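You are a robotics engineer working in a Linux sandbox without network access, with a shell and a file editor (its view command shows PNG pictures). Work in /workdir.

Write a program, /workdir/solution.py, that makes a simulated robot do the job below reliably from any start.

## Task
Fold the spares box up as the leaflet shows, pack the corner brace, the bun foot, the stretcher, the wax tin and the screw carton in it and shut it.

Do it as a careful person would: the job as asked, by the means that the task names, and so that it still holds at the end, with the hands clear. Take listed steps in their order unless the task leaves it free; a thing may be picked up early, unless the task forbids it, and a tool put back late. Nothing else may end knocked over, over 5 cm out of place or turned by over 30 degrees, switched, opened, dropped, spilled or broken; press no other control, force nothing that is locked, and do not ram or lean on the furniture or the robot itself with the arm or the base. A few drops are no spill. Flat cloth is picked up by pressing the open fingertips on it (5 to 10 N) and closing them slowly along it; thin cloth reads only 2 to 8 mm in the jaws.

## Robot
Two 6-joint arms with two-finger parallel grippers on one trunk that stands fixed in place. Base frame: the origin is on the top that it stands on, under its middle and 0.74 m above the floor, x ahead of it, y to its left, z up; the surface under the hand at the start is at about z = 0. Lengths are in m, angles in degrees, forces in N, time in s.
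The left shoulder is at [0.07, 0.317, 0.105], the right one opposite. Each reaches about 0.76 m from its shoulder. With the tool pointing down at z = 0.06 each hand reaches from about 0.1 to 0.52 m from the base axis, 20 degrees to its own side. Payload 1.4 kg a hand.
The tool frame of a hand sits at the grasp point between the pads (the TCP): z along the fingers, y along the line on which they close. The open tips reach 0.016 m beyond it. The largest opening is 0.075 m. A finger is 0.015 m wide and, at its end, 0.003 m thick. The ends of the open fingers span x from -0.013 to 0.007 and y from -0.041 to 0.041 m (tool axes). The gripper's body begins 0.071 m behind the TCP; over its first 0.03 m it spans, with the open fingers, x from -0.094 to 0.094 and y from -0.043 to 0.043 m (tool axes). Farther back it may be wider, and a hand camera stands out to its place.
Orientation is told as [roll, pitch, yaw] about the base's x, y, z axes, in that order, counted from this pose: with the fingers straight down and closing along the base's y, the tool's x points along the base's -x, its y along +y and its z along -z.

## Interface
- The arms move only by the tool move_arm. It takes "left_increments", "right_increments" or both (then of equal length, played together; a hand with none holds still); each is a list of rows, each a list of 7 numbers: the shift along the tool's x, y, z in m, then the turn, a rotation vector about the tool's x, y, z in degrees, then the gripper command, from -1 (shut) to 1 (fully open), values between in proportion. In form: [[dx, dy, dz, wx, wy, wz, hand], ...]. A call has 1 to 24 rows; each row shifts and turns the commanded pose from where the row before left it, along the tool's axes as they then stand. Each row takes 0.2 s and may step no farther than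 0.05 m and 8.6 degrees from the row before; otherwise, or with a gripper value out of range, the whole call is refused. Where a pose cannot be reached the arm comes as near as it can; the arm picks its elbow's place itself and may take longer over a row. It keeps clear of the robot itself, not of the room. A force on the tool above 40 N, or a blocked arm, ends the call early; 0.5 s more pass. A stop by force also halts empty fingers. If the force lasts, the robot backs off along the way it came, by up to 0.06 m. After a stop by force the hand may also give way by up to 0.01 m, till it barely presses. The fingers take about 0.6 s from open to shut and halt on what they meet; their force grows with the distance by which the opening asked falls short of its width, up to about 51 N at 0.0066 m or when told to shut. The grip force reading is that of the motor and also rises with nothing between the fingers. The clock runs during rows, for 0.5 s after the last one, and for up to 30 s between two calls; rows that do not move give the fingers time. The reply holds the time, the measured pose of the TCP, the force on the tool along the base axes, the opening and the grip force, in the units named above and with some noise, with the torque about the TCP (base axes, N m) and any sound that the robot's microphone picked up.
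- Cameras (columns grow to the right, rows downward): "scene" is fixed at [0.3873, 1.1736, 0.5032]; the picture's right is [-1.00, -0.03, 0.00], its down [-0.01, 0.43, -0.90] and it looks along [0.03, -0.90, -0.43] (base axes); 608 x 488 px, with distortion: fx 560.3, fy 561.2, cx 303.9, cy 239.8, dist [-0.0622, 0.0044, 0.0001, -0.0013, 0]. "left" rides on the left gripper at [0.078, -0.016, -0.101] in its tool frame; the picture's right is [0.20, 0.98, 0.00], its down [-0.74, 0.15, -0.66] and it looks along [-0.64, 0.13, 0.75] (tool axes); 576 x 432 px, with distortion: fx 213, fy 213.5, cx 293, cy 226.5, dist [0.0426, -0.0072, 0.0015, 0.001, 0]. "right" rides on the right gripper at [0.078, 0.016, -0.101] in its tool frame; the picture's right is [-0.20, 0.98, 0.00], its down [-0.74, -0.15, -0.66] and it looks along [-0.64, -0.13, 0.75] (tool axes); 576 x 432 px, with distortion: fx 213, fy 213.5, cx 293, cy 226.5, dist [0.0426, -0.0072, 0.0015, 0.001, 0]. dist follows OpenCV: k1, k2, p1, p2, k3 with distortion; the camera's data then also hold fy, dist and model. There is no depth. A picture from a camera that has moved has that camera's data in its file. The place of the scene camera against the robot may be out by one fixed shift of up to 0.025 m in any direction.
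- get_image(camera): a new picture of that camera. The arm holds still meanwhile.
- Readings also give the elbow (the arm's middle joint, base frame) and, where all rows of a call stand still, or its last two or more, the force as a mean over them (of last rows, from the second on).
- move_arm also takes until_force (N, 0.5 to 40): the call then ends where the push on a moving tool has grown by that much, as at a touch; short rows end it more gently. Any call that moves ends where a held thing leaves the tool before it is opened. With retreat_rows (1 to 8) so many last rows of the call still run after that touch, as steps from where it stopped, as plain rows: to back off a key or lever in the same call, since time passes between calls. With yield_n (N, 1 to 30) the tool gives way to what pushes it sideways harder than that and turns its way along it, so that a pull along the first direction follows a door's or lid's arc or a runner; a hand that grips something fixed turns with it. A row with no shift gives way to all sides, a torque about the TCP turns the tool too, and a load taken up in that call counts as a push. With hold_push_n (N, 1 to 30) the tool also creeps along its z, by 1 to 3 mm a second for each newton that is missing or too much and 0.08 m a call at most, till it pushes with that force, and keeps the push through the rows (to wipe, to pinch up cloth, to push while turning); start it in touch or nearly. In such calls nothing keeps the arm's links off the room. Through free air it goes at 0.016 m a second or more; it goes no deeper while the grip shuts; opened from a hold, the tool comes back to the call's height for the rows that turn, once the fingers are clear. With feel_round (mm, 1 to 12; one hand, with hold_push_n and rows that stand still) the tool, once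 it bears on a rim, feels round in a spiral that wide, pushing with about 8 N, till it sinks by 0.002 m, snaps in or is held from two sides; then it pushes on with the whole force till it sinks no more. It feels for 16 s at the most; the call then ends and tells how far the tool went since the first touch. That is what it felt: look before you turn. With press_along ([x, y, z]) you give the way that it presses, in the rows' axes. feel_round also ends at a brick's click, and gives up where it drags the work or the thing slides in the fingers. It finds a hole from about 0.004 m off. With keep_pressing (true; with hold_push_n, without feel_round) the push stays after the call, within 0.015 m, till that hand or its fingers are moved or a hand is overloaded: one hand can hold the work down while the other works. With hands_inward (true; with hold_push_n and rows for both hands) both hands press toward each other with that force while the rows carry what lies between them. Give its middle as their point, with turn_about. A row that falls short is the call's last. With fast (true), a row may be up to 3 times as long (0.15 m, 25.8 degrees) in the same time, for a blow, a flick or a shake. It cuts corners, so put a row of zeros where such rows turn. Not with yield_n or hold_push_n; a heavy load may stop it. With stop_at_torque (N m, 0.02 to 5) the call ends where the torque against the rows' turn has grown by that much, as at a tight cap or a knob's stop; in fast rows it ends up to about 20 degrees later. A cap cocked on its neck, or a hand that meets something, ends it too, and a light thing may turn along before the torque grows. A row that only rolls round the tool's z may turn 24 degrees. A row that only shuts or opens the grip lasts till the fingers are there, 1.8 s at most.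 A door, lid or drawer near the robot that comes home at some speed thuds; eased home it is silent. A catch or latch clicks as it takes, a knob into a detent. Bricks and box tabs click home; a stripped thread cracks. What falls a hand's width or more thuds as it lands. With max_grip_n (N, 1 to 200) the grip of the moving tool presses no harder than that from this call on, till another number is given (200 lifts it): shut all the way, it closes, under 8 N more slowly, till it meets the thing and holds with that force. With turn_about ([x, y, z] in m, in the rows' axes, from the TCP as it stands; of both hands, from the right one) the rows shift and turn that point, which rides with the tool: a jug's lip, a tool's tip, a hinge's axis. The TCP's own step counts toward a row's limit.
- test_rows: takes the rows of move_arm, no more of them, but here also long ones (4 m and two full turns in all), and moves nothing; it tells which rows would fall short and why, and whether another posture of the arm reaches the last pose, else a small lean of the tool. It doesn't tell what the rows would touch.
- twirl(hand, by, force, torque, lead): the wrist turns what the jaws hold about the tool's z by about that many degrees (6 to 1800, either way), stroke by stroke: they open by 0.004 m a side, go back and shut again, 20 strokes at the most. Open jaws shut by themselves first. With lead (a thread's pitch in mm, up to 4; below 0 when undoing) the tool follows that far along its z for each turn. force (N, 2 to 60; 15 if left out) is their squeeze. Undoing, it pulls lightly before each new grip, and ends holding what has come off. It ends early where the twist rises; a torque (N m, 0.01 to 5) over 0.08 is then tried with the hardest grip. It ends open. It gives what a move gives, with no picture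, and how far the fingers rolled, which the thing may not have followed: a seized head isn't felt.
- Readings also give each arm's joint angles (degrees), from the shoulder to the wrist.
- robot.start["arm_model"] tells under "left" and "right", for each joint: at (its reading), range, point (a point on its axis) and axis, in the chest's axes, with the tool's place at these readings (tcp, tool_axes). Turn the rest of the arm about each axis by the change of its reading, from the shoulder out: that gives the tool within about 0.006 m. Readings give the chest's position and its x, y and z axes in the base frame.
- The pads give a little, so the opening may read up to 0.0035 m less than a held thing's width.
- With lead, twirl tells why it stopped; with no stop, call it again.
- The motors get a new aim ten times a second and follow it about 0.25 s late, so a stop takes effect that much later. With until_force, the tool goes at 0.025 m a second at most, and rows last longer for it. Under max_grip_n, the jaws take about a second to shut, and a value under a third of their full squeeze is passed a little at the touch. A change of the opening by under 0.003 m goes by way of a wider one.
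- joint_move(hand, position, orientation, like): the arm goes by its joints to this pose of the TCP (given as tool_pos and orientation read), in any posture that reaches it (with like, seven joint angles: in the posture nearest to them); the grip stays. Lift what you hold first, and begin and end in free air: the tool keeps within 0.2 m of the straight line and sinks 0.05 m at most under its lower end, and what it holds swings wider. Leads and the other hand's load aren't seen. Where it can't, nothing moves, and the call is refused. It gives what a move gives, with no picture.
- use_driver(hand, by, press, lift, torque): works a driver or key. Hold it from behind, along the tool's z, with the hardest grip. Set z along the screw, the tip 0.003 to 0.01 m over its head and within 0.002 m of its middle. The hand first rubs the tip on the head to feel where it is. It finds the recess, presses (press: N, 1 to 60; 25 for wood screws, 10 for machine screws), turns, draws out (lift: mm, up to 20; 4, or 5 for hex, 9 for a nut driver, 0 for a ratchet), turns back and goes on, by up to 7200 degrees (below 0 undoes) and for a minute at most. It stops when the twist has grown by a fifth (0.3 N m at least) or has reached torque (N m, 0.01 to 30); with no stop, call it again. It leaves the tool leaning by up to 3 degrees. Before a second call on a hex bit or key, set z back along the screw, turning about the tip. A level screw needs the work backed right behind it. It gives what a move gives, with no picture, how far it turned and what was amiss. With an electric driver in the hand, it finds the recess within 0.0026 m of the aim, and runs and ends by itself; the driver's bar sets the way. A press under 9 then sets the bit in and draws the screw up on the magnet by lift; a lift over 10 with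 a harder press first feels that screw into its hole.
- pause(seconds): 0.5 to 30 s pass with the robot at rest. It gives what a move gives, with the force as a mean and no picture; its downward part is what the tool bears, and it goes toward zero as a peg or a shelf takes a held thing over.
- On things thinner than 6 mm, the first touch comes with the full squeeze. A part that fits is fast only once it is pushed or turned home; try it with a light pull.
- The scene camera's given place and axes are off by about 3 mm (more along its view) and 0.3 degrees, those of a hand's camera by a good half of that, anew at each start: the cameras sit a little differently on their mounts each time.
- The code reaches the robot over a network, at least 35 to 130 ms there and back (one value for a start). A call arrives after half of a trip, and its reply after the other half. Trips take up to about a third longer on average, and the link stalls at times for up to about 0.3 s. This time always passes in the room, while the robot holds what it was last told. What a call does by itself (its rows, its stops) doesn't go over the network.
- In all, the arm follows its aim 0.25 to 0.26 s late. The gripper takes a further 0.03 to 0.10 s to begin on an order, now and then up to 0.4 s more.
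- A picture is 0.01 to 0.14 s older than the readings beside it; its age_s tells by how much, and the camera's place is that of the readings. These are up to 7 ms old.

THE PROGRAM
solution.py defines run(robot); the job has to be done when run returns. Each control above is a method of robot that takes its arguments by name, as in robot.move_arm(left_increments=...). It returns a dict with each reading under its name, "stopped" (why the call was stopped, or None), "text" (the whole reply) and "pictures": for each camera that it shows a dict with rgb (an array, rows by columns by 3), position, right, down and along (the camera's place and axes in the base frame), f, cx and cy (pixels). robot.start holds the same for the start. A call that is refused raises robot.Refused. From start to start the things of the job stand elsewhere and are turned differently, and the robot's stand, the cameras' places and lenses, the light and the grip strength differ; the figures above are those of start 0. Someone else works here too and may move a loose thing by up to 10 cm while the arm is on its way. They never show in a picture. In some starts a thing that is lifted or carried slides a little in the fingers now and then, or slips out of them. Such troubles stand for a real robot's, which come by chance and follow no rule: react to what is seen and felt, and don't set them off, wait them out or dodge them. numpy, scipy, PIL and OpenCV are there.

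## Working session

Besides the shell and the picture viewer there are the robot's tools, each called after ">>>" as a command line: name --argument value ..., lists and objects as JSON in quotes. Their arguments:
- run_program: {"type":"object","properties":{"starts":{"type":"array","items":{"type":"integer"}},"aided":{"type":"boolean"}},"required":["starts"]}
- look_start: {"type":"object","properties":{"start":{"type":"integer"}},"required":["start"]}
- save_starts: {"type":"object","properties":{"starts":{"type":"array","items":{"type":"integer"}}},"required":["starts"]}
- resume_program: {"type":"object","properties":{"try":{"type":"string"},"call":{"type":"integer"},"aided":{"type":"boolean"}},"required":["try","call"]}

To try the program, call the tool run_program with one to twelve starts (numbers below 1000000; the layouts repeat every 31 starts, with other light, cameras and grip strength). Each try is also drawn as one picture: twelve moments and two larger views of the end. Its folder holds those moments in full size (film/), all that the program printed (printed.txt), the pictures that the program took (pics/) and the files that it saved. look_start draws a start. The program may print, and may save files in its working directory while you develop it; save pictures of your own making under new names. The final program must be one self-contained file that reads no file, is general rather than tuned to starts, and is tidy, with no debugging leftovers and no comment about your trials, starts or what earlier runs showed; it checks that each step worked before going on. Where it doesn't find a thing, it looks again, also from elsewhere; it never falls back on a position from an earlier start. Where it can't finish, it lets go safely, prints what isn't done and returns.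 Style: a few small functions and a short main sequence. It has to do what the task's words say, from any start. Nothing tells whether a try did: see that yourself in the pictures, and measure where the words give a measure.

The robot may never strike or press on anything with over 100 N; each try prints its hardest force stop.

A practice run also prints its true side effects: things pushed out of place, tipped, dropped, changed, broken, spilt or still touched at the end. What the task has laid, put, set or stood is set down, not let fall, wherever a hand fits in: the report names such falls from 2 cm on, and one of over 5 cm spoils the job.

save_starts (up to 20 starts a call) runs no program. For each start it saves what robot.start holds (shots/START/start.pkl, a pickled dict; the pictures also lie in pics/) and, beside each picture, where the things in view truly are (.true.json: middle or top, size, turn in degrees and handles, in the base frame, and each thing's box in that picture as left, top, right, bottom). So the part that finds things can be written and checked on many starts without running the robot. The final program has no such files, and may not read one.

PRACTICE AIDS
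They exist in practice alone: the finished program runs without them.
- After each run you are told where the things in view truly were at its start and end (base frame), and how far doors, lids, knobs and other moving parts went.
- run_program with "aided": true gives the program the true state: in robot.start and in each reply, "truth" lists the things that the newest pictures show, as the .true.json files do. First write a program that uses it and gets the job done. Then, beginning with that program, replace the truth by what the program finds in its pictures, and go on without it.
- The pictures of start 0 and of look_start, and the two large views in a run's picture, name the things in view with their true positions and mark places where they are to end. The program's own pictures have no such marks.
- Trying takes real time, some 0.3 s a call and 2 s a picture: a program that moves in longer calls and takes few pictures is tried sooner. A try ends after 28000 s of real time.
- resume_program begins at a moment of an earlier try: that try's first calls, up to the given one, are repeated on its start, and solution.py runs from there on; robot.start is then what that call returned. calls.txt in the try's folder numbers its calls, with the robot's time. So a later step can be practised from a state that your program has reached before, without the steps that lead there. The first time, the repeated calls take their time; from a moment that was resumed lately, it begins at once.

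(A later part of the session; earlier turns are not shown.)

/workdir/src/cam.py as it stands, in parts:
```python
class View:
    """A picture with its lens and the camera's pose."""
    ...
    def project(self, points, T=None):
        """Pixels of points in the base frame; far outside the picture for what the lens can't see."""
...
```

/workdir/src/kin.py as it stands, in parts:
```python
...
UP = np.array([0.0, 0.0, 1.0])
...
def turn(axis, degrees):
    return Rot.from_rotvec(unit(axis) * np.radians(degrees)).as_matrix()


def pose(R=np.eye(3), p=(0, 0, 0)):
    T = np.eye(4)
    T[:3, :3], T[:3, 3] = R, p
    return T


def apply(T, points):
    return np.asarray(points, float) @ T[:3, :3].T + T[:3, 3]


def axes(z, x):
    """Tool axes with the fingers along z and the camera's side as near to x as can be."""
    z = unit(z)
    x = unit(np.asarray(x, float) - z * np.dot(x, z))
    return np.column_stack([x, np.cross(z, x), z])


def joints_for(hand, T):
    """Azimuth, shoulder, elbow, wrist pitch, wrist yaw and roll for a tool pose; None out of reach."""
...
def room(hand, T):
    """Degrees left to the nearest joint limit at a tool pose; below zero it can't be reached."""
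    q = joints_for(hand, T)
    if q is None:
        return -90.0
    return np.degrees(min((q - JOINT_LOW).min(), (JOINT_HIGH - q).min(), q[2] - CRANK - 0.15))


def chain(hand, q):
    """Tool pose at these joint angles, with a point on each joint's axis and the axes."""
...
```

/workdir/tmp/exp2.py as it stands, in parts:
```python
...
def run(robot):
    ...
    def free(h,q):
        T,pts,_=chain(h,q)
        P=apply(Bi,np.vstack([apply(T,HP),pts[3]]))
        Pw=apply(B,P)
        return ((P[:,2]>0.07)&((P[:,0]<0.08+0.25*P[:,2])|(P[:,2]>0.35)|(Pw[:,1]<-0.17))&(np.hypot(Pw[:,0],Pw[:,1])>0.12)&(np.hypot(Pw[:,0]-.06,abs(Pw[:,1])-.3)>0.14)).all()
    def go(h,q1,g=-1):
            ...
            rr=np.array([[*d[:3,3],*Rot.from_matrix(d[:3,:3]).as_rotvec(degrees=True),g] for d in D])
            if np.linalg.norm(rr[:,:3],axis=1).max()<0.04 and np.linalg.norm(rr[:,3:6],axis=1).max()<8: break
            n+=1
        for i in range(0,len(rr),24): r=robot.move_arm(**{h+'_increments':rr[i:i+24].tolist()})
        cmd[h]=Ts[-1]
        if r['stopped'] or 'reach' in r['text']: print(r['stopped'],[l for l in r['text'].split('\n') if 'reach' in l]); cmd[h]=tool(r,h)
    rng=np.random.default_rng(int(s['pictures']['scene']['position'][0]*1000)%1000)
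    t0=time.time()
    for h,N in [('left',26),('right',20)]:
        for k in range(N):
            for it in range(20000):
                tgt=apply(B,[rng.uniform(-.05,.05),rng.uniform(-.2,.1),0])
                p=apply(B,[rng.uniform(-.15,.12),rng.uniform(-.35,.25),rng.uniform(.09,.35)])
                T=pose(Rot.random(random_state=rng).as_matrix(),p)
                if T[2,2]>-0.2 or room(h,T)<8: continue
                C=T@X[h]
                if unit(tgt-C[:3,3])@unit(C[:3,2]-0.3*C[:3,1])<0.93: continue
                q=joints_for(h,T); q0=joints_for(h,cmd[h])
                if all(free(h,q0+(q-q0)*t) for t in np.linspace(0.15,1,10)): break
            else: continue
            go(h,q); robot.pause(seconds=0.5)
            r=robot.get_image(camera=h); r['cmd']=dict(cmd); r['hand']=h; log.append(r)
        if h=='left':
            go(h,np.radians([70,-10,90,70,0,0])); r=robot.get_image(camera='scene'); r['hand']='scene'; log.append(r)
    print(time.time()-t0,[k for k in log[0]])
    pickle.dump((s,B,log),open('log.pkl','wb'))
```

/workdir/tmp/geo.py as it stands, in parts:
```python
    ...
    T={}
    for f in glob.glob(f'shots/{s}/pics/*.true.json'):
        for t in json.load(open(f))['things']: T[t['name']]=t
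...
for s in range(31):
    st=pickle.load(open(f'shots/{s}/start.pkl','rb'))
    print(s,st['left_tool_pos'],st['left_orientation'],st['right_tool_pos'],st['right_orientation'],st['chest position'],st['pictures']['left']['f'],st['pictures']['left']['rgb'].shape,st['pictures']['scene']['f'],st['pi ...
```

View /workdir/tmp/a.png

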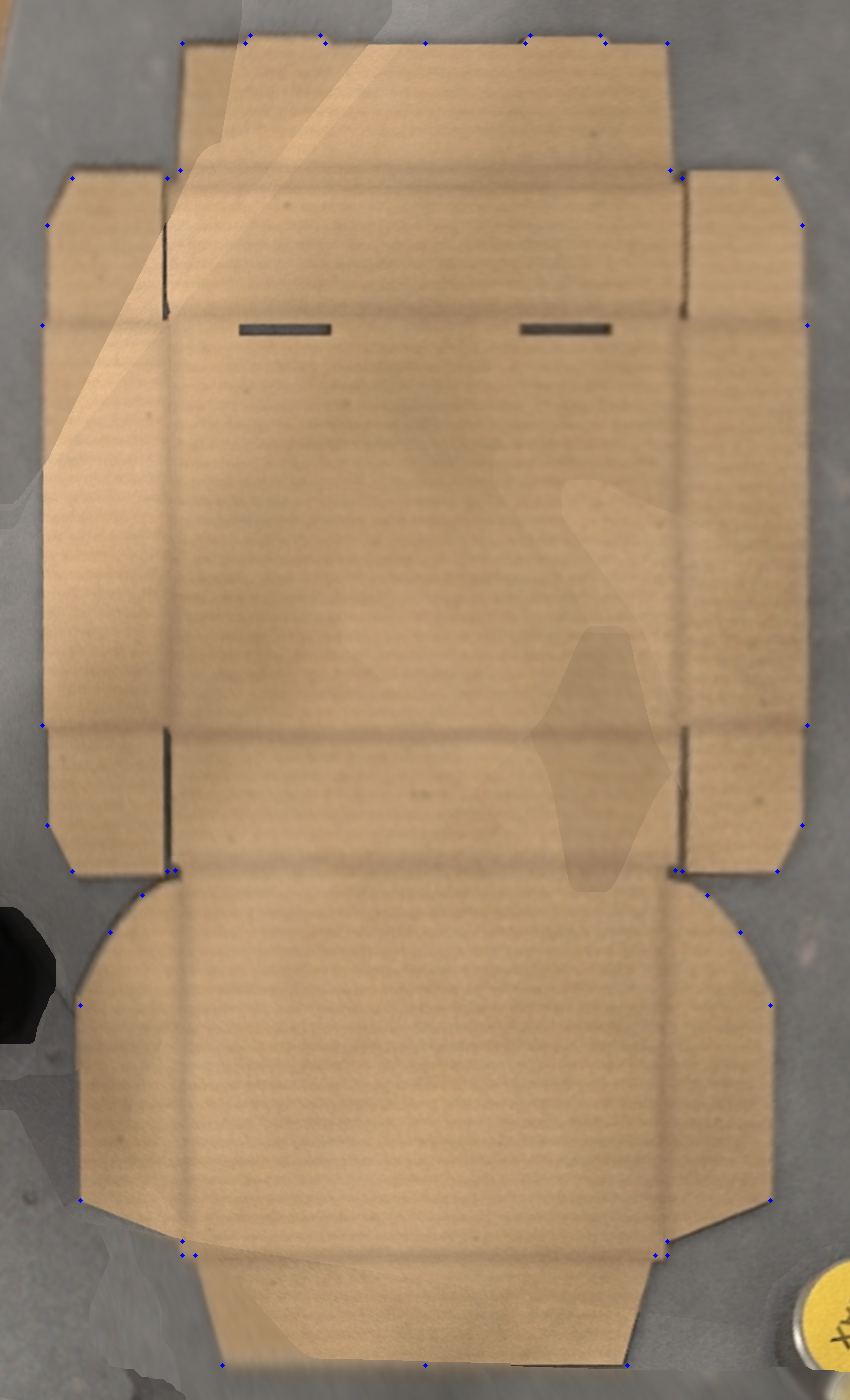

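```bash
cd /workdir; cat > tmp/fit2.py <<'E'
exec(open('src/kin.py').read()+open('src/cam.py').read())
import pickle,sys
from scipy.optimize import least_squares
from scipy.ndimage import map_coordinates
np.set_printoptions(suppress=True,linewidth=200)
DOWN = np.diag([-1., 1, -1])
def tool(r,h): return pose(Rot.from_euler('xyz',r[h+'_orientation'],degrees=True).as_matrix()@DOWN, r[h+'_tool_pos'])
HALF=[(0,-336),(80,-336),(91,-293),(97,-293),(97,-286.5),(139,-270),(139,-187),(126,-163),(113,-147),(100,-141),(103.7,-141.5),(141,-141.5),(151,-121),(151,-81),(152.7,-80),(152.7,80),(151,81),(151,121),(141,141.5),(103.7,141.5),(98.5,142),(96,192.5),(72,192.5),(70,196),(42,196),(40,192.5),(0,192.5)]
SEG=[(a,b) for a,b in zip(HALF,HALF[1:])]+[((74,76),(38,76)),((38,80.5),(74,80.5))]
pts=[];nn=[];sid=[]
for k,(a,b) in enumerate(SEG):
    a,b=np.array(a,float),np.array(b,float);L=np.linalg.norm(b-a)
    if L<14: continue
    n=int((L-4)/5); t=(2+(np.arange(n)+.5)/n*(L-4))/L
    for m in [1,-1]:
        pts+=list((a+(b-a)*t[:,None])*[m,1]); nn+=[np.array([b[1]-a[1],a[0]-b[0]])/L*[m,1]]*n; sid+=[k]*n
PB=np.c_[np.array(pts)/1000,np.full(len(pts),0.003)];NB=np.c_[nn,np.zeros(len(nn))];sid=np.array(sid)
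def small(x): return pose(Rot.from_rotvec(x[:3]).as_matrix(),x[3:6])
def match(V,T,B,rng):
    P=apply(B,PB); N=NB@B[:3,:3].T
    g=cv2.GaussianBlur(V.rgb.astype(np.float32),(0,0),0.7); ch=g[...,0]-g[...,2] if rng>4 else g[...,0]-0.3*g[...,2]; h,w=ch.shape
    px=V.project(P,T); tn=V.project(P+np.cross(UP,N)*0.001,T)-px; n=np.c_[tn[:,1],-tn[:,0]]; n/=np.linalg.norm(n,axis=1)[:,None]+1e-9
    n*=np.sign(((V.project(P+N*0.001,T)-px)*n).sum(1))[:,None]
    s=np.arange(-rng-2,rng+2.1,0.5); q=px[:,None]+n[:,None]*s[:,None]
    c=map_coordinates(ch,[q[...,1],q[...,0]],order=1,mode='nearest')
    d=c[:,:-4]-c[:,4:]; k=np.clip(d[:,2:-2].argmax(1)+2,1,d.shape[1]-2); i=np.arange(len(k))
    off=s[k+2]+0.25*(d[i,k+1]-d[i,k-1])/(2*d[i,k]-d[i,k+1]-d[i,k-1]+1e-6).clip(1e-3)
    tg=px+n*off[:,None]
    ok=(d[i,k]>12)&(px[:,0]>4)&(px[:,0]<w-5)&(px[:,1]>4)&(px[:,1]<h-5)&(abs(off)<rng)
    if V.mask is not None: ok&=map_coordinates(V.mask,[tg[:,1],tg[:,0]],order=0)+map_coordinates(V.mask,[px[:,1],px[:,0]],order=0)==0
    return ok,tg[ok],n[ok],((T[:3,3]-P)*N).sum(1)[ok]>0
def gravity(h,q):
    T,p,a=chain(h,q)
    ms=[(1.47,(p[1]+p[2])/2,1),(0.98,(p[2]+p[3])/2,2),(0.47,(p[3]+p[4])/2,3),(0.4,p[4],4),(0.7,p[5]+T[:3,2]*0.08+T[:3,0]*0.01,5)]
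    return np.array([sum(np.cross(c-p[j],-UP*m*9.81)@a[j] for m,c,l in ms if l>=j) for j in range(6)])
def solve(f,h,verbose=True):
    s,B0,log=pickle.load(open(f,'rb'))
    X=np.linalg.inv(pose(np.array(s['arm_model'][h]['tool_axes']).T,s[h+'_tool_pos']))@View(s['pictures'][h]).T
    X[:3,:3]=Rot.from_matrix(X[:3,:3]).as_matrix()
    Vs=[View(r['pictures'][h]) for r in log if r['hand']==h]
    mask=cv2.dilate((np.percentile([V.rgb.mean(2) for V in Vs],85,axis=0)<95).astype(np.uint8),np.ones((9,9)))
    for V in Vs: V.mask=mask; V.q=joints_for(h,V.T@np.linalg.inv(X)); V.g=gravity(h,V.q)
    n=len(Vs); ns=len(SEG)
    sig=np.r_[[np.radians(3)]*6,[0.01,0.003,0.003,0.02,0.02,0.02],[0.004]*3,[0.002]*3,[0.005,0.001,0.001],[0.001]*ns,0.002]; G=len(sig)
    def cam(x,i,e): V=Vs[i]; return chain(h,V.q+x[:6]+x[6:12]*V.g+e)[0]@X@small(x[12:18])
    def box(x): return B0@small([0,0,x[18],x[19],x[20],0])
    x=np.zeros(G); E=np.zeros((n,6))
    for rng,se in [(30,.05),(30,.05),(20,.05),(10,.1),(6,.3),(4,.3),(3,.3),(3,.3)]:
        H=np.diag(1/np.r_[sig,[np.radians(se)]*(6*n)]**2); gvec=H@np.r_[x,E.ravel()]; rs=[]
        for i,V in enumerate(Vs):
            ok,tg,nr,face=match(V,cam(x,i,E[i]),box(x),rng)
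            def res(z):
                P=PB[ok]+NB[ok]*z[21:21+ns][sid[ok]][:,None]+np.outer(face,UP)*z[G-1]
                return ((V.project(apply(box(z),P),cam(z,i,z[G:]))-tg)*nr).sum(1)
            z=np.r_[x,E[i]]; r=res(z); J=np.array([(res(z+d*1e-6)-r)/1e-6 for d in np.eye(G+6)]).T
            w=1/(1+(r/max(.4,rng/8))**2)/0.5**2; ix=np.r_[:G,G+6*i:G+6*i+6]
            H[np.ix_(ix,ix)]+=J.T@(J*w[:,None]); gvec[ix]+=J.T@(w*r); rs.append(np.median(abs(r)))
        d=-np.linalg.solve(H,gvec); x+=d[:G]; E+=d[G:].reshape(n,6)
    print(h,'off',np.degrees(x[:6]).round(2),'sag deg/Nm',np.degrees(x[6:12]).round(2),'cam',np.degrees(x[12:15]).round(2),(x[15:18]*1000).round(1),'box',(x[18:21]*1000).round(1), 'rms',np.degrees(E.std(0)).round(2))
    print('seg',(x[21:]*1000).round(1))
    if verbose:
      for i,V in enumerate(Vs): print(round(rs[i],2),np.degrees(E[i]).round(2),np.degrees(V.q-Vs[i-1].q).round(),V.g[1:].round(2))
    return x,E,Vs
if __name__=='__main__': solve(sys.argv[1],sys.argv[2])
E
python3 tmp/fit2.py runs/004_start0/log.pkl left
```

```text
left off [ 0.32 -0.21  0.43 -1.36 -1.02  1.92] sag deg/Nm [ 0.    0.01 -0.    0.16 -0.91  0.12] cam [-0.15 -0.05 -0.05] [ 0.7  1.7 -1.2] box [-2.5  2.5  2.9] rms [0.13 0.11 0.08 0.09 0.28 0.1 ]
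seg [-0.7  0.9  0.   0.  -0.3  1.   0.6  0.3  0.3  0.  -2.8 -1.5 -0.4  0.  -0.2  0.  -0.4 -0.2 -0.   0.   0.1 -0.5  0.  -1.   0.  -0.5  0.1 -0.1 -0. ]
0.08 [ 0.09 -0.19  0.09 -0.09 -0.16  0.02] [ -6. -23.  28.  -1.   6.  25.] [ 3.14  5.   -0.07  0.03  0.  ]
0.08 [ 0.09 -0.01 -0.13  0.06 -0.16  0.06] [ -0.   0. -21.   4.   0. -20.] [ 3.43  5.28  0.37  0.03 -0.01]
0.07 [ 0.09 -0.01 -0.1   0.06 -0.02 -0.02] [-20.  17.  -3. -10.  21. -90.] [ 5.93  5.31  0.21 -0.09 -0.01]
0.08 [-0.05 -0.05  0.01 -0.01 -0.09 -0.02] [ 18. -17.  23. -23. -23.  50.] [ 3.81  5.76  0.67  0.07 -0.01]
0.08 [ 0.19 -0.08 -0.1   0.12 -0.34  0.07] [-10.  18. -20.  26.  35. -90.] [ 5.95  5.17  0.08 -0.16 -0.01]
0.08 [ 0.02  0.07  0.02 -0.07 -0.24 -0.  ] [  3. -32.  28. -24.  -9. -30.] [ 2.02  5.91  0.81 -0.06  0.04]
0.1 [-0.15  0.31  0.18  0.13  0.7  -0.13] [-71.  29. -29.  30.   8. -15.] [ 5.41  5.16  0.07 -0.15  0.01]
0.12 [-0.37  0.01  0.12 -0.07  0.85 -0.09] [ 35. -14.  11.  -2. -30.  40.] [3.39 5.24 0.15 0.12 0.01]
0.09 [-0.03 -0.04  0.01 -0.01 -0.07  0.15] [ 37.   5.   6. -11.   9.  -5.] [4.1  5.24 0.17 0.04 0.01]
0.07 [-0.01  0.13  0.12  0.13 -0.17  0.08] [ 47.  16. -29.  15. -35.  38.] [6.41 5.13 0.06 0.32 0.03]
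0.08 [ 0.08  0.06 -0.09  0.03 -0.16 -0.09] [-58. -24.  32. -30.  59.  10.] [ 3.4   5.72  0.62 -0.2  -0.02]
0.09 [-0.02 -0.03  0.1  -0.05 -0.02 -0.01] [ 22.   3.  -0.  -2. -44. -78.] [3.91 5.74 0.66 0.2  0.03]
0.07 [-0.   -0.   -0.01  0.06 -0.18  0.01] [  6.   7. -28.  28.  15.  62.] [4.5  5.34 0.46 0.06 0.02]
0.09 [ 0.14  0.03 -0.1   0.06 -0.11 -0.01] [-27.  12.   8. -20.  20.   8.] [ 6.45  5.53  0.44 -0.13 -0.01]
0.08 [-0.07 -0.08 -0.04  0.01  0.07 -0.03] [ 12. -16.  -8.  20. -27.  46.] [3.93 5.31 0.55 0.06 0.  ]
0.1 [-0.13  0.23  0.02  0.08  0.28 -0.34] [-63.  -2.  22.   5.  52.  73.] [ 3.43  5.05 -0.05 -0.42  0.  ]
0.12 [-0.07 -0.    0.08 -0.23  0.03  0.04] [ 65. -18.  21. -26. -76. -31.] [ 1.4   5.58  0.49  0.23 -0.  ]
0.07 [-0.17 -0.09 -0.04 -0.17  0.22  0.15] [  2.  33. -28.  23.  -3. -23.] [ 5.31  4.83 -0.22  0.29  0.04]
0.09 [ 0.09 -0.1  -0.06  0.03 -0.12  0.03] [-38.  -6.   4.  -6.  74.  20.] [ 4.62  5.05 -0.02 -0.38 -0.02]
0.11 [ 0.03  0.12  0.09 -0.15  0.42 -0.12] [-24.   0.   8.  -3. -17.  22.] [ 4.42  4.79 -0.15 -0.26  0.  ]
0.09 [-0.13 -0.15  0.04 -0.05  0.18 -0.02] [ 51.  -4. -12.   2. -46.   6.] [ 4.32  5.31  0.21  0.17 -0.01]
0.1 [-0.01 -0.    0.08  0.04 -0.14  0.01] [  23.    5.   -7.   -6.   11. -167.] [5.29 5.5  0.41 0.19 0.02]
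0.09 [ 0.12 -0.08 -0.04 -0.13 -0.16  0.1 ] [-10.  14.  -5.  16.   0. 189.] [ 6.75  4.89 -0.19  0.07  0.  ]
0.09 [ 0.24 -0.06 -0.08  0.11 -0.18  0.14] [ -1. -12.   7.  -6.   0.  -0.] [ 5.29  5.18  0.08  0.07 -0.01]
0.06 [ 0.1   0.01 -0.05 -0.02 -0.32 -0.09] [ -8. -20.  28. -39.  24.  -7.] [ 3.06  5.86  0.82 -0.14 -0.03]
0.08 [-0.07  0.01 -0.1   0.1  -0.14  0.13] [ 12.  30. -37.  40. -26. -33.] [ 6.64  5.09 -0.    0.09  0.01]
```

```bash
cd /workdir; python3 - <<'E'
s=open('tmp/exp2.py').read()
s=s.replace("((P[:,0]<0.08+0.25*P[:,2])|(P[:,2]>0.35)|(Pw[:,1]<-0.17))","((Pw[:,0]*.66-Pw[:,1]*.75<0.12+0.3*P[:,2])|(P[:,2]>0.33)|(Pw[:,1]<-0.2)|(Pw[:,0]<0.25))")
s=s.replace("rng.uniform(-.35,.25)","rng.uniform(-.35,.3)").replace("T[2,2]>-0.2","T[2,2]>-0.1")
open('tmp/exp2.py','w').write(s)
E
cat src/kin.py src/cam.py tmp/exp2.py > solution.py
```

```text
(no output)
```

>>> run_program --starts '[0,5,12,24]' --aided true

```text
start 0: the program ran to its end; ended at 102 s after 80 calls; force stops 0; side effects: none; picture: runs/005_start0/film.png
truly, at the start (base frame, m): spares box middle [0.322, 0.347, 0.002], turned 147.0 degrees; corner brace middle [0.435, 0.632, 0.016], turned -178.0 degrees; spares box inside top [0.321, 0.346, 0.003], turned 147.0 degrees; bun foot middle [0.523, 0.565, 0.014], turned -6.0 degrees; stretcher middle [0.657, 0.497, 0.011], turned -155.0 degrees; wax tin middle [0.284, -0.018, 0.011], turned -149.0 degrees; screw carton middle [0.14, -0.204, 0.013], turned -78.0 degrees; spares box right front ear middle [0.275, 0.509, 0.002], turned to -0.0 degrees (shut 90.0, open 0.0); spares box right side middle [0.215, 0.417, 0.002], turned to 0.0 degrees (shut 90.0, open 0.0); spares box right back ear middle [0.156, 0.325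, 0.002], turned to 0.0 degrees (shut 90.0, open 0.0); tape measure middle [0.198, -0.071, 0.019], turned -49.0 degrees; spares box front wall middle [0.382, 0.439, 0.002], turned to -0.0 degrees (shut 90.0, open 0.0); spares box wall top middle [0.397, 0.463, 0.002], turned to -0.0 degrees (shut 90.0, open 0.0); spares box inner wall middle [0.413, 0.487, 0.002], turned to -0.0 degrees (shut 90.0, open 0.0); spares box back wall middle [0.262, 0.255, 0.002], turned to -0.0 degrees (shut 90.0, open 0.0); spares box right lid wing middle [0.105, 0.229, 0.002], turned to 0.0 degrees (shut 90.0, open 0.0)
truly, at the end (base frame, m): spares box middle [0.322, 0.347, 0.002], turned 147.0 degrees; corner brace middle [0.435, 0.632, 0.016], turned -178.0 degrees; spares box inside top [0.321, 0.346, 0.003], turned 147.0 degrees; bun foot middle [0.523, 0.565, 0.014], turned -6.0 degrees; stretcher middle [0.657, 0.497, 0.011], turned -155.0 degrees; wax tin middle [0.284, -0.018, 0.011], turned -149.0 degrees; screw carton middle [0.14, -0.204, 0.013], turned -78.0 degrees; tape measure middle [0.198, -0.071, 0.019], turned -49.0 degrees; spares box right front ear middle [0.275, 0.509, 0.002], turned to -0.0 degrees (shut 90.0, open 0.0); spares box right side middle [0.215, 0.417, 0.002], turned to 0.0 degrees (shut 90.0, open 0.0); spares box right back ear middle [0.156, 0.325, 0.002], turned to 0.0 degrees (shut 90.0, open 0.0); spares box front wall middle [0.382, 0.439, 0.002], turned to -0.0 degrees (shut 90.0, open 0.0); spares box wall top middle [0.397, 0.463, 0.002], turned to -0.0 degrees (shut 90.0, open 0.0); spares box inner wall middle [0.413, 0.487, 0.002], turned to -0.0 degrees (shut 90.0, open 0.0); spares box left lid wing middle [0.3, 0.101, 0.002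], turned to 0.0 degrees (shut 90.0, open 0.0); spares box lid flap middle [0.15, 0.084, 0.002], turned to 0.0 degrees (shut 90.0, open 0.0)
truly, parts that move: spares box right front ear turns from 90 (shut) to 0 (open) degrees: -0 at the start, -0 to -0 on the way, -0 at the end; spares box right side turns from 90 (shut) to 0 (open) degrees: 0 at the start, 0 to 0 on the way, 0 at the end; spares box right back ear turns from 90 (shut) to 0 (open) degrees: 0 at the start, 0 to 0 on the way, 0 at the end; spares box front wall turns from 90 (shut) to 0 (open) degrees: -0 at the start, -0 to -0 on the way, -0 at the end; spares box wall top turns from 90 (shut) to 0 (open) degrees: -0 at the start, -0 to -0 on the way, -0 at the end; spares box inner wall turns from 90 (shut) to 0 (open) degrees: -0 at the start, -0 to -0 on the way, -0 at the end; spares box back wall turns from 90 (shut) to 0 (open) degrees: -0 at the start, -0 to -0 on the way, -0 at the end; spares box right lid wing turns from 90 (shut) to 0 (open) degrees: 0 at the start, 0 to 0 on the way, 0 at the end
121.79241132736206 ['stopped', 'text', 'taken', 'truth', 'pictures', 'cmd', 'hand']

start 5: the program ran to its end; ended at 104 s after 80 calls; force stops 0; side effects: none; picture: runs/005_start5/film.png
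truly, at the start (base frame, m): spares box middle [0.321, 0.313, 0.002], turned 120.0 degrees; corner brace middle [0.631, 0.477, 0.016], turned 44.0 degrees; spares box inside top [0.319, 0.312, 0.003], turned 120.0 degrees; bun foot middle [0.488, 0.634, 0.014], turned -130.0 degrees; stretcher middle [0.572, 0.569, 0.011], turned 3.0 degrees; wax tin middle [0.384, -0.161, 0.011], turned 164.0 degrees; screw carton middle [0.275, 0.039, 0.013], turned 22.0 degrees; spares box right side middle [0.258, 0.423, 0.002], turned to 0.0 degrees (shut 90.0, open 0.0); spares box right back ear middle [0.163, 0.369, 0.002], turned to 0.0 degrees (shut 90.0, open 0.0); spares box right front ear middle [0.353, 0.478, 0.002], turned to -0.0 degrees (shut 90.0, open 0.0); tape measure middle [0.198, -0.071, 0.019], turned -49.0 degrees; spares box right lid wing middle [0.074, 0.306, 0.002], turned to 0.0 degrees (shut 90.0, open 0.0); spares box back wall middle [0.226, 0.259, 0.002], turned to -0.0 degrees (shut 90.0, open 0.0); spares box front wall middle [0.416, 0.368, 0.002], turned to -0.0 degrees (shut 90.0, open 0.0); spares box wall top middle [0.441, 0.382, 0.002], turned to -0.0 degrees (shut 90.0, open 0.0); spares box lid middle [0.135, 0.207, 0.002], turned to 0.0 degrees (shut 90.0, open 0.0)
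truly, at the end (base frame, m): spares box middle [0.321, 0.313, 0.002], turned 120.0 degrees; corner brace middle [0.631, 0.477, 0.016], turned 44.0 degrees; spares box inside top [0.319, 0.312, 0.003], turned 120.0 degrees; bun foot middle [0.488, 0.634, 0.014], turned -130.0 degrees; stretcher middle [0.572, 0.569, 0.011], turned 3.0 degrees; wax tin middle [0.384, -0.161, 0.011], turned 164.0 degrees; screw carton middle [0.275, 0.039, 0.013], turned 22.0 degrees; tape measure middle [0.198, -0.071, 0.019], turned -49.0 degrees; spares box right side middle [0.258, 0.423, 0.002], turned to 0.0 degrees (shut 90.0, open 0.0); spares box right back ear middle [0.163, 0.369, 0.002], turned to 0.0 degrees (shut 90.0, open 0.0); spares box right front ear middle [0.353, 0.478, 0.002], turned to -0.0 degrees (shut 90.0, open 0.0); spares box right lid wing middle [0.074, 0.306, 0.002], turned to 0.0 degrees (shut 90.0, open 0.0); spares box back wall middle [0.226, 0.259, 0.002], turned to -0.0 degrees (shut 90.0, open 0.0); spares box front wall middle [0.416, 0.368, 0.002], turned to -0.0 degrees (shut 90.0, open 0.0); spares box left lid wing middle [0.19, 0.104, 0.002], turned to 0.0 degrees (shut 90.0, open 0.0); spares box wall top middle [0.441, 0.382, 0.002], turned to -0.0 degrees (shut 90.0, open 0.0)
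truly, parts that move: spares box right side turns from 90 (shut) to 0 (open) degrees: 0 at the start, 0 to 0 on the way, 0 at the end; spares box right back ear turns from 90 (shut) to 0 (open) degrees: 0 at the start, 0 to 0 on the way, 0 at the end; spares box right front ear turns from 90 (shut) to 0 (open) degrees: -0 at the start, -0 to -0 on the way, -0 at the end; spares box right lid wing turns from 90 (shut) to 0 (open) degrees: 0 at the start, 0 to 0 on the way, 0 at the end; spares box back wall turns from 90 (shut) to 0 (open) degrees: -0 at the start, -0 to -0 on the way, -0 at the end; spares box front wall turns from 90 (shut) to 0 (open) degrees: -0 at the start, -0 to -0 on the way, -0 at the end; spares box wall top turns from 90 (shut) to 0 (open) degrees: -0 at the start, -0 to -0 on the way, -0 at the end; spares box lid turns from 90 (shut) to 0 (open) degrees: 0 at the start, 0 to 0 on the way, 0 at the end
118.79647517204285 ['stopped', 'text', 'taken', 'truth', 'pictures', 'cmd', 'hand']

start 12: the program ran to its end; ended at 108 s after 82 calls; force stops 0; side effects: none; picture: runs/005_start12/film.png
truly, at the start (base frame, m): spares box middle [0.29, 0.249, 0.002], turned 135.0 degrees; corner brace middle [0.36, 0.546, 0.016], turned 82.0 degrees; spares box inside top [0.289, 0.248, 0.003], turned 135.0 degrees; bun foot middle [0.587, 0.372, 0.014], turned -113.0 degrees; stretcher middle [0.558, 0.469, 0.011], turned -125.0 degrees; wax tin middle [0.279, -0.292, 0.011], turned -35.0 degrees; screw carton middle [0.327, -0.146, 0.013], turned -122.0 degrees; spares box right front ear middle [0.277, 0.416, 0.002], turned to -0.0 degrees (shut 90.0, open 0.0); spares box right side middle [0.199, 0.338, 0.002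], turned to 0.0 degrees (shut 90.0, open 0.0); tape measure middle [0.128, -0.141, 0.019], turned -49.0 degrees; spares box right back ear middle [0.123, 0.26, 0.002], turned to 0.0 degrees (shut 90.0, open 0.0); spares box front wall middle [0.367, 0.327, 0.002], turned to -0.0 degrees (shut 90.0, open 0.0); spares box wall top middle [0.387, 0.348, 0.002], turned to -0.0 degrees (shut 90.0, open 0.0); spares box left lid wing middle [0.221, 0.012, 0.002], turned to 0.0 degrees (shut 90.0, open 0.0); spares box inner wall middle [0.407, 0.368, 0.002], turned to -0.0 degrees (shut 90.0, open 0.0); spares box left back ear middle [0.304, 0.082, 0.002], turned to 0.0 degrees (shut 90.0, open 0.0)
truly, at the end (base frame, m): spares box middle [0.29, 0.249, 0.002], turned 135.0 degrees; corner brace middle [0.36, 0.546, 0.016], turned 82.0 degrees; spares box inside top [0.289, 0.248, 0.003], turned 135.0 degrees; bun foot middle [0.587, 0.372, 0.014], turned -113.0 degrees; stretcher middle [0.558, 0.469, 0.011], turned -125.0 degrees; wax tin middle [0.279, -0.292, 0.011], turned -35.0 degrees; screw carton middle [0.327, -0.146, 0.013], turned -122.0 degrees; tape measure middle [0.128, -0.141, 0.019], turned -49.0 degrees; spares box right front ear middle [0.277, 0.416, 0.002], turned to -0.0 degrees (shut 90.0, open 0.0); spares box left lid wing middle [0.221, 0.012, 0.002], turned to 0.0 degrees (shut 90.0, open 0.0); spares box right side middle [0.199, 0.338, 0.002], turned to 0.0 degrees (shut 90.0, open 0.0); spares box left back ear middle [0.304, 0.082, 0.002], turned to 0.0 degrees (shut 90.0, open 0.0); leaflet middle [0.528, 0.038, 0.133], turned -132.0 degrees; spares box right back ear middle [0.123, 0.26, 0.002], turned to 0.0 degrees (shut 90.0,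 open 0.0); spares box wall top middle [0.387, 0.348, 0.002], turned to -0.0 degrees (shut 90.0, open 0.0); spares box front wall middle [0.367, 0.327, 0.002], turned to -0.0 degrees (shut 90.0, open 0.0)
truly, parts that move: spares box right front ear turns from 90 (shut) to 0 (open) degrees: -0 at the start, -0 to -0 on the way, -0 at the end; spares box right side turns from 90 (shut) to 0 (open) degrees: 0 at the start, 0 to 0 on the way, 0 at the end; spares box right back ear turns from 90 (shut) to 0 (open) degrees: 0 at the start, 0 to 0 on the way, 0 at the end; spares box front wall turns from 90 (shut) to 0 (open) degrees: -0 at the start, -0 to -0 on the way, -0 at the end; spares box wall top turns from 90 (shut) to 0 (open) degrees: -0 at the start, -0 to -0 on the way, -0 at the end; spares box left lid wing turns from 90 (shut) to 0 (open) degrees: 0 at the start, 0 to 0 on the way, 0 at the end; spares box inner wall turns from 90 (shut) to 0 (open) degrees: -0 at the start, -0 to -0 on the way, -0 at the end; spares box left back ear turns from 90 (shut) to 0 (open) degrees: 0 at the start, 0 to 0 on the way, 0 at the end
124.37390565872192 ['stopped', 'text', 'taken', 'truth', 'pictures', 'cmd', 'hand']

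start 24: the program ran to its end; ended at 108 s after 81 calls; force stops 0; side effects: none; picture: runs/005_start24/film.png
truly, at the start (base frame, m): spares box middle [0.325, 0.311, 0.002], turned 119.0 degrees; corner brace middle [0.514, 0.538, 0.016], turned 73.0 degrees; spares box inside top [0.324, 0.311, 0.003], turned 119.0 degrees; bun foot middle [0.619, 0.445, 0.014], turned 87.0 degrees; stretcher middle [0.74, 0.476, 0.011], turned -43.0 degrees; wax tin middle [0.236, -0.263, 0.011], turned -138.0 degrees; screw carton middle [0.301, -0.127, 0.013], turned -149.0 degrees; spares box right side middle [0.264, 0.423, 0.002], turned to 0.0 degrees (shut 90.0, open 0.0); spares box right front ear middle [0.36, 0.476, 0.002], turned to -0.0 degrees (shut 90.0, open 0.0); tape measure middle [0.198, -0.071, 0.019], turned -49.0 degrees; spares box right back ear middle [0.168, 0.37, 0.002], turned to 0.0 degrees (shut 90.0, open 0.0); spares box right lid wing middle [0.078, 0.308, 0.002], turned to 0.0 degrees (shut 90.0, open 0.0); spares box front wall middle [0.421, 0.365, 0.002], turned to -0.0 degrees (shut 90.0, open 0.0); spares box wall top middle [0.446, 0.379, 0.002], turned to -0.0 degrees (shut 90.0, open 0.0); spares box inner wall middle [0.471, 0.392, 0.002], turned to -0.0 degrees (shut 90.0, open 0.0); spares box back wall middle [0.229, 0.258, 0.002], turned to -0.0 degrees (shut 90.0, open 0.0)
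truly, at the end (base frame, m): spares box middle [0.325, 0.311, 0.002], turned 119.0 degrees; corner brace middle [0.514, 0.538, 0.016], turned 73.0 degrees; spares box inside top [0.324, 0.311, 0.003], turned 119.0 degrees; bun foot middle [0.619, 0.445, 0.014], turned 87.0 degrees; stretcher middle [0.74, 0.476, 0.011], turned -43.0 degrees; wax tin middle [0.236, -0.263, 0.011], turned -138.0 degrees; screw carton middle [0.301, -0.127, 0.013], turned -149.0 degrees; tape measure middle [0.198, -0.071, 0.019], turned -49.0 degrees; spares box right side middle [0.264, 0.423, 0.002], turned to 0.0 degrees (shut 90.0, open 0.0); spares box right back ear middle [0.168, 0.37, 0.002], turned to 0.0 degrees (shut 90.0, open 0.0); spares box right front ear middle [0.36, 0.476, 0.002], turned to -0.0 degrees (shut 90.0, open 0.0); spares box right lid wing middle [0.078, 0.308, 0.002], turned to 0.0 degrees (shut 90.0, open 0.0); spares box back wall middle [0.229, 0.258, 0.002], turned to -0.0 degrees (shut 90.0, open 0.0); spares box front wall middle [0.421, 0.365, 0.002], turned to -0.0 degrees (shut 90.0, open 0.0); spares box wall top middle [0.446, 0.379, 0.002], turned to -0.0 degrees (shut 90.0, open 0.0); spares box left lid wing middle [0.191, 0.104, 0.002], turned to 0.0 degrees (shut 90.0, open 0.0)
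truly, parts that move: spares box right side turns from 90 (shut) to 0 (open) degrees: 0 at the start, 0 to 0 on the way, 0 at the end; spares box right front ear turns from 90 (shut) to 0 (open) degrees: -0 at the start, -0 to -0 on the way, -0 at the end; spares box right back ear turns from 90 (shut) to 0 (open) degrees: 0 at the start, 0 to 0 on the way, 0 at the end; spares box right lid wing turns from 90 (shut) to 0 (open) degrees: 0 at the start, 0 to 0 on the way, 0 at the end; spares box front wall turns from 90 (shut) to 0 (open) degrees: -0 at the start, -0 to -0 on the way, -0 at the end; spares box wall top turns from 90 (shut) to 0 (open) degrees: -0 at the start, -0 to -0 on the way, -0 at the end; spares box inner wall turns from 90 (shut) to 0 (open) degrees: -0 at the start, -0 to -0 on the way, -0 at the end; spares box back wall turns from 90 (shut) to 0 (open) degrees: -0 at the start, -0 to -0 on the way, -0 at the end
126.26304507255554 ['stopped', 'text', 'taken', 'truth', 'pictures', 'cmd', 'hand']
```

```bash
cd /workdir; ls runs
```

```text
003_start0
004_start0
005_start0
005_start12
005_start24
005_start5
```

```bash
cd /workdir; cat > tmp/leaf.py <<'E'
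__name__='x'
exec(open('tmp/fit2.py').read())
import json,glob
def flat(x,y,a): return pose(turn(UP,a),[x,y,0])
def sample(img,px): 
    return cv2.remap(img,px[...,0].astype(np.float32),px[...,1].astype(np.float32),cv2.INTER_LINEAR,borderMode=cv2.BORDER_REPLICATE)
def place(P,X):
    c,s=np.cos(np.radians(X[:,2:3])),np.sin(np.radians(X[:,2:3]))
    return np.stack([X[:,:1]+c*P[:,0]-s*P[:,1],X[:,1:2]+s*P[:,0]+c*P[:,1],0*c+P[:,2]],-1)
def leaflet(V):
    g=cv2.GaussianBlur(V.rgb.astype(np.float32),(0,0),1.); f=np.log(g.min(2)+10)+0*g[...,0]
    def ring(m):
        t=np.linspace(-1,1,16); a=np.r_[t*.19,t*.19,0*t+.21+m,0*t-.21-m]; b=np.r_[0*t-m,0*t+.297+m,.148+.13*t,.148+.13*t]
        return np.c_[a,-.096+b*.46,b*.888]
    rng=np.random.default_rng(0); X=rng.uniform([.35,-.15,-165],[.7,.2,-105],(20000,3))
    for m in [.015,.012,.008,.005,.004]:
        d=sample(f,V.project(place(ring(-m),X)))-sample(f,V.project(place(ring(m),X)))
        sc=np.clip(d,-.1,.35).mean(1); o=np.argsort(-sc)[:20]; best=X[o[0]]
        X=np.repeat(X[o],150,0)+rng.normal(size=(3000,3))*[m*.7,m*.7,m*200]
    return best,sc.max()
L={}
ims=[]
for s in range(31):
    st=pickle.load(open(f'shots/{s}/start.pkl','rb')); V=View(st['pictures']['scene'])
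    T={}
    for f in glob.glob(f'shots/{s}/pics/*.true.json'):
        for t in json.load(open(f))['things']: T[t['name']]=t
    b,sc=leaflet(V); print(s,b.round(3),round(sc,2),T.get('leaflet',{}).get('centre'),T.get('leaflet',{}).get('yaw'),end=' | ')
    T['leaflet']=dict(centre=[b[0],b[1],.133],yaw=b[2],size=[.42,.193,.265]); L[s]=T
    im=np.full((330,300,3),255,np.uint8); px=lambda P:np.int32(np.c_[225-P[:,1]*-300*-1*0.83,290-P[:,0]*250]*[1,1]+[-30,0])
    for n,t in T.items():
        if 'size' in t and 'box' not in n:
            cv2.polylines(im,[px(apply(flat(*t['centre'][:2],t['yaw']),np.array([[1,1,0],[1,-1,0],[-1,-1,0],[-1,1,0]])*t['size']/2))],True,(0,160,0) if 'tape' in n else (0,0,200))
    t=T['spares box']; O=np.array(HALF+[(-a,b) for a,b in HALF[::-1]])/1000
    cv2.polylines(im,[px(apply(flat(*t['centre'][:2],t['yaw']+180),np.c_[O,0*O[:,0]]))],True,(200,0,0))
    for c,r in [((0,0),.045),((.06,.3),.04),((.06,-.3),.04)]: cv2.circle(im,tuple(px(np.array([c]))[0].tolist()),int(r*250),(0,0,0))
    cv2.putText(im,str(s),(5,100),0,.6,(0,0,0)); ims.append(im[80:])
pickle.dump(L,open('tmp/layouts.pkl','wb'))
ims+=[ims[0]*0]*5
cv2.imwrite('tmp/a.png',np.vstack([np.hstack(ims[6*i:6*i+6]) for i in range(6)]))
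E
python3 tmp/leaf.py; for s in 5 12 24; do python3 tmp/fit2.py runs/005_start$s/log.pkl left | head -2; done
```

```text
0 [   0.581    0.104 -139.833] 0.26 None None | 1 [   0.504    0.035 -137.892] 0.22 None None | 2 [   0.423   -0.04  -151.711] 0.19 [0.417, -0.012, 0.133] -150.0 | 3 [   0.539   -0.003 -134.432] 0.17 [0.494, -0.006, 0.133] -136.0 | 4 [   0.616    0.128 -142.788] 0.21 None None | 5 [   0.583    0.05  -134.703] 0.21 None None | 6 [   0.527   -0.009 -131.52 ] 0.2 [0.522, 0.025, 0.133] -131.0 | 7 [   0.527   -0.004 -134.819] 0.28 [0.513, 0.01, 0.133] -135.0 | 8 [   0.614    0.151 -142.247] 0.25 None None | 9 [   0.505    0.042 -137.422] 0.17 None None | 10 [   0.513    0.072 -133.639] 0.23 None None | 11 [   0.517    0.067 -130.813] 0.19 None None | 12 [   0.547    0.025 -132.369] 0.22 None None | 13 [   0.597    0.142 -131.701] 0.27 None None | 14 [   0.491    0.044 -131.516] 0.23 None None | 15 [   0.58     0.086 -132.718] 0.22 None None | 16 [   0.553    0.11  -147.517] 0.27 None None | 17 [   0.568    0.055 -135.11 ] 0.23 None None | 18 [   0.522   -0.004 -136.636] 0.17 [0.494, -0.009, 0.133] -138.0 | 19 [   0.554    0.053 -140.438] 0.3 None None | 20 [   0.595    0.096 -132.051] 0.21 None None | 21 [   0.504    0.028 -134.112] 0.22 None None | 22 [   0.558    0.125 -125.437] 0.24 None None | 23 [   0.537    0.048 -132.001] 0.25 [0.553, 0.065, 0.133] -131.0 | 24 [   0.568    0.118 -128.248] 0.2 None None | 25 [   0.568    0.103 -121.255] 0.27 None None | 26 [   0.593    0.114 -132.398] 0.17 None None | 27 [   0.554    0.107 -128.125] 0.21 None None | 28 [   0.634    0.123 -138.585] 0.21 None None | 29 [   0.569    0.082 -133.456] 0.18 None None | 30 [   0.603    0.129 -137.553] 0.21 None None | left off [-0.11  0.25 -0.07  0.62  0.4   0.47] sag deg/Nm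 [ 0.   -0.01  0.03  0.28 -1.47  0.08] cam [-0.04 -0.01  0.02] [-0.7  0.4 -1.2] box [-2.6 -1.2 -1.4] rms [0.13 0.12 0.14 0.15 0.24 0.12]
seg [ 0.3  1.1  0.   0.   0.5  1.2  0.5  0.2 -0.2  0.  -2.3 -1.2 -0.3  0.   0.   0.  -0.2 -0.1 -0.2  0.   0.2 -0.6  0.  -1.3  0.  -0.7 -0.3  0.2  0. ]
left off [-0.04  0.32 -0.66  1.1   0.31 -0.36] sag deg/Nm [ 0.    0.02  0.05  0.28 -0.69 -0.25] cam [ 0.01  0.06 -0.  ] [ 1.5  0.7 -1. ] box [ 9.8 -0.5 -2.3] rms [0.16 0.15 0.15 0.15 0.26 0.14]
seg [ 0.4  1.2  0.   0.   0.6  1.3  0.4  0.2 -0.1  0.  -2.2 -1.  -0.1  0.   0.1  0.  -0.1 -0.1 -0.3  0.   0.3 -0.8  0.  -1.4  0.  -0.8 -0.3  0.2  0.6]
left off [-0.25  0.01  0.02  1.6  -0.48  2.35] sag deg/Nm [ 0.    0.01  0.05  0.24 -1.29 -0.05] cam [-0.   -0.02  0.02] [-0.4  0.1  1.1] box [-8.5 -3.7 -4.5] rms [0.16 0.12 0.2  0.18 0.19 0.12]
seg [ 0.7  1.1  0.   0.   1.   1.3  0.3 -0.  -0.6  0.  -1.9 -0.9 -0.1  0.   0.2  0.   0.  -0.  -0.4  0.   0.3 -0.8  0.  -1.4  0.  -0.9 -0.5  0.4  0.1]
```

View /workdir/tmp/a.png

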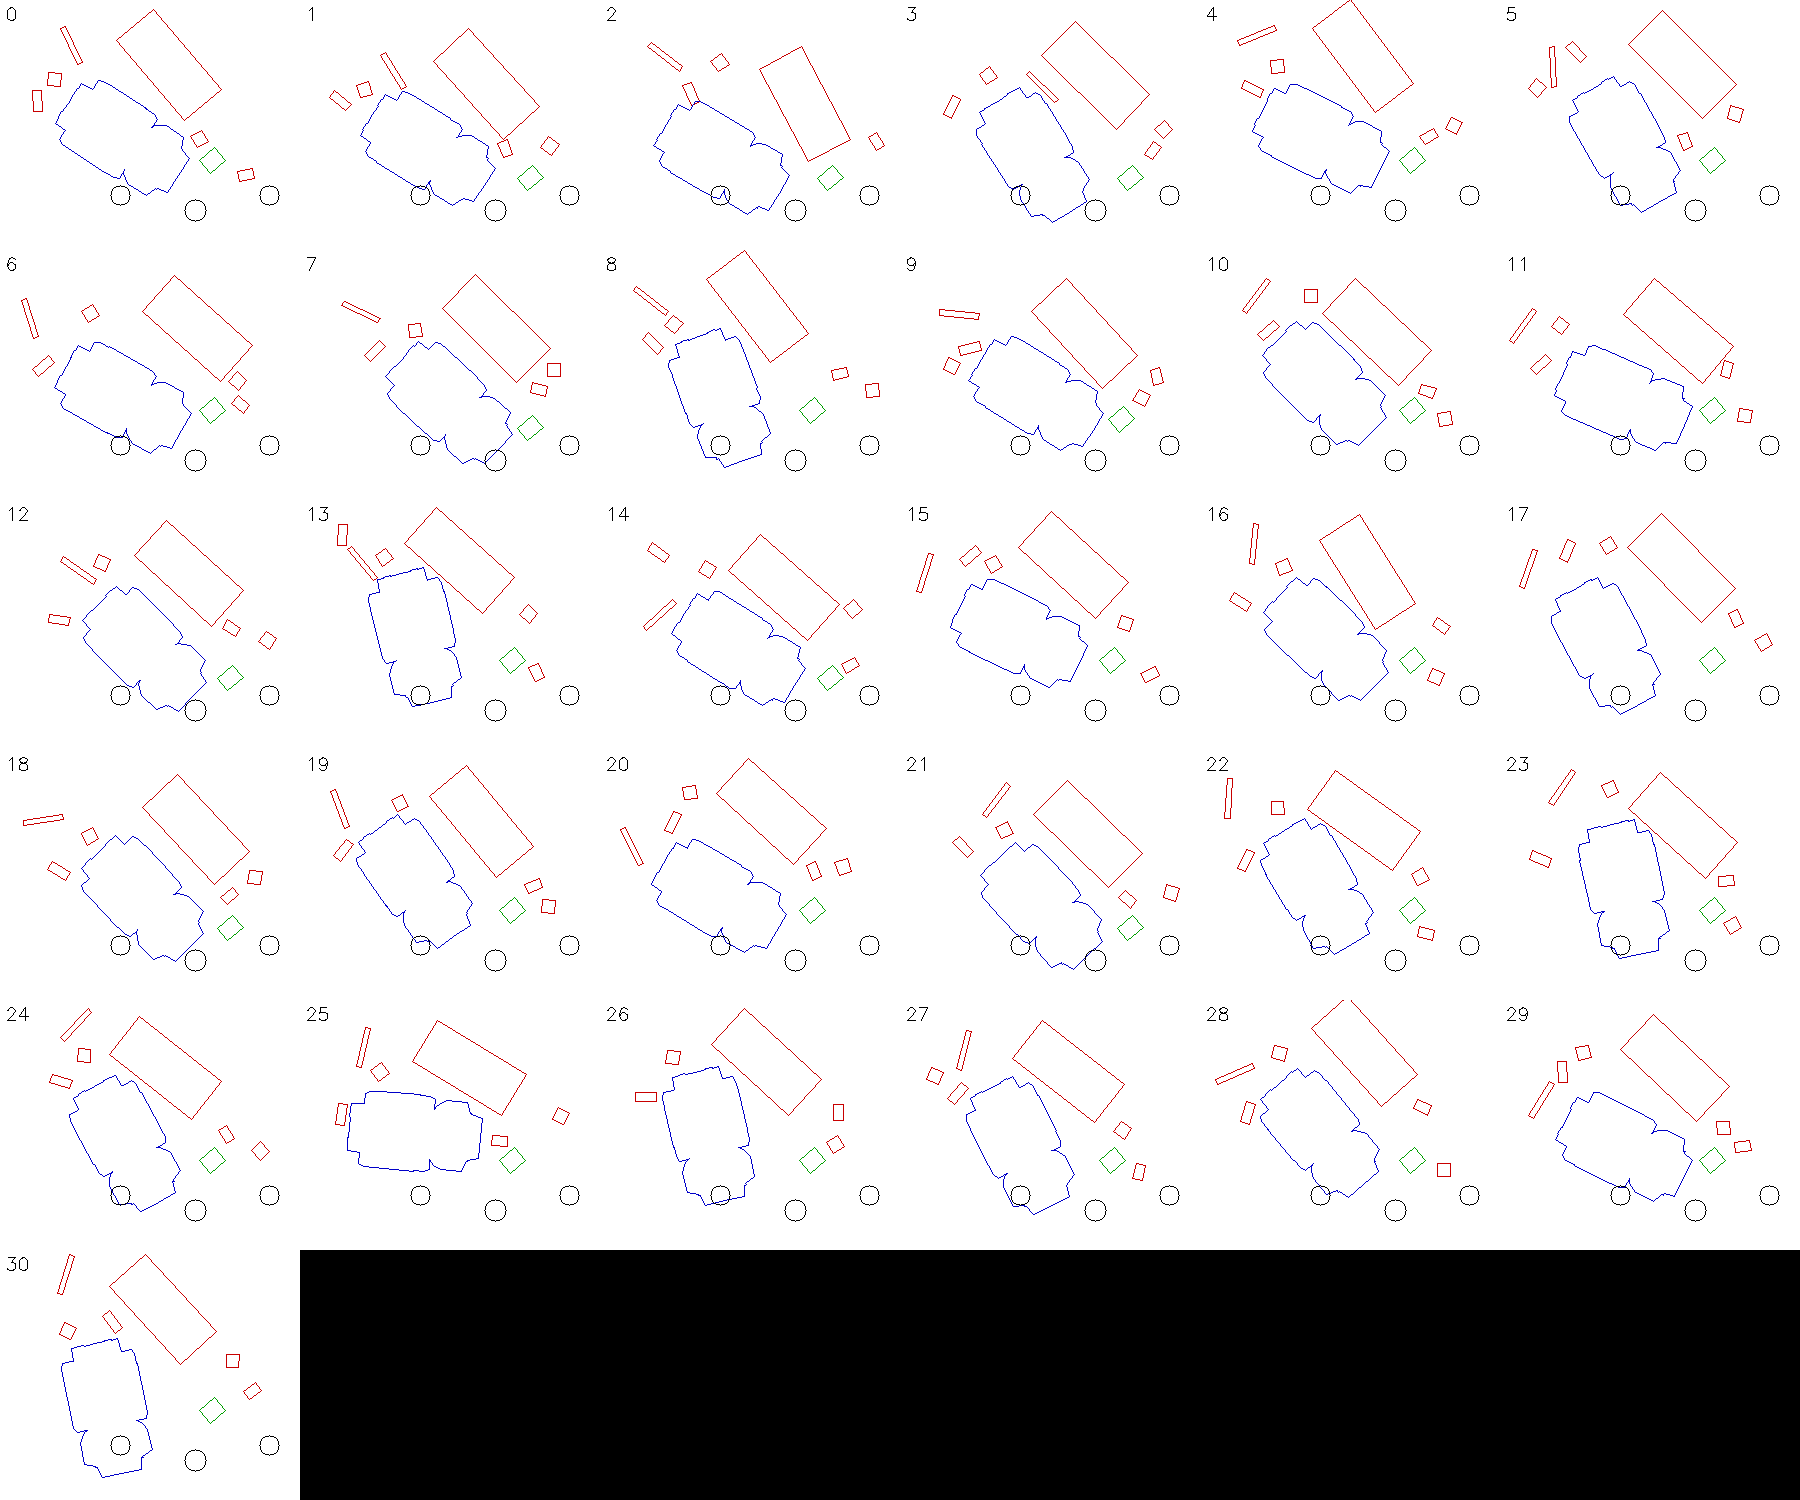

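```bash
cd /workdir; python3 - <<'E'
s=open('tmp/exp2.py').read()
s=s.replace("abs(Pw[:,1])-.3)>0.14)","abs(Pw[:,1])-.3)>0.11)")
s=s.replace("for h,N in [('left',26),('right',20)]:","go('right',np.radians([25,-15,85,70,0,0]));go('right',np.radians([65,-5,85,70,0,0]))\n    for h,N in [('left',0),('right',22)]:")
s=s.replace("    print(time.time()-t0,[k for k in log[0]])","""    go('right',np.radians([65,-5,85,70,0,0]))
    C=pose(np.column_stack([[-1,0,0],[0,0,1],[0,1,0]]),[0.25,-0.03,0.36])
    T=C@np.linalg.inv(X['right']); T=pose(turn([1,0,0],12)@T[:3,:3],T[:3,3]+[0,0,0.08]); print(room('right',T))
    go('right',joints_for('right',T),1)
    go('left',np.radians([0,-10,85,60,0,0]))
    for z,x,g in [([.7,0,-.7],[-1,0,0],-1),([.7,0,-.7],[0,-1,0],-1),([.7,0,-.7],[0,-1,0],1),([.7,0,-.7],[0,1,0],1),([.7,0,-.7],[0,1,0],-1)]:
        T=pose(axes(z,x),[0.34,0.17,0.26]); print(room('left',T))
        go('left',joints_for('left',T),g); r0=robot.pause(seconds=1)
        r=robot.get_image(camera='right'); r['hand']='g'; r['read']=r0; log.append(r)
""")
open('tmp/exp2.py','w').write(s)
E
cat src/kin.py src/cam.py tmp/exp2.py > solution.py; cat > tmp/fake.py <<'E'
exec(open('solution.py').read())
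import json,os
class R:
    start=pickle.load(open('runs/005_start0/log.pkl','rb'))[0]
    n=0
    def move_arm(s,**k): return dict(stopped=None,text='')
    def pause(s,**k): pass
    def get_image(s,camera): print(camera,end=' '); return {}
os.chdir('tmp'); run(R())
E
time python3 tmp/fake.py
```

```text
scene right right right right right right right right right right right right right right right right right right right right right right -90.0Traceback (most recent call last):
  File "/workdir/tmp/fake.py", line 9, in <module>
    os.chdir('tmp'); run(R())
                     ~~~^^^^^
  File "<string>", line 161, in run
  File "<string>", line 131, in go
TypeError: unsupported operand type(s) for -: 'NoneType' and 'float'

real	0m2.489s
user	0m2.122s
sys	0m0.077s
```

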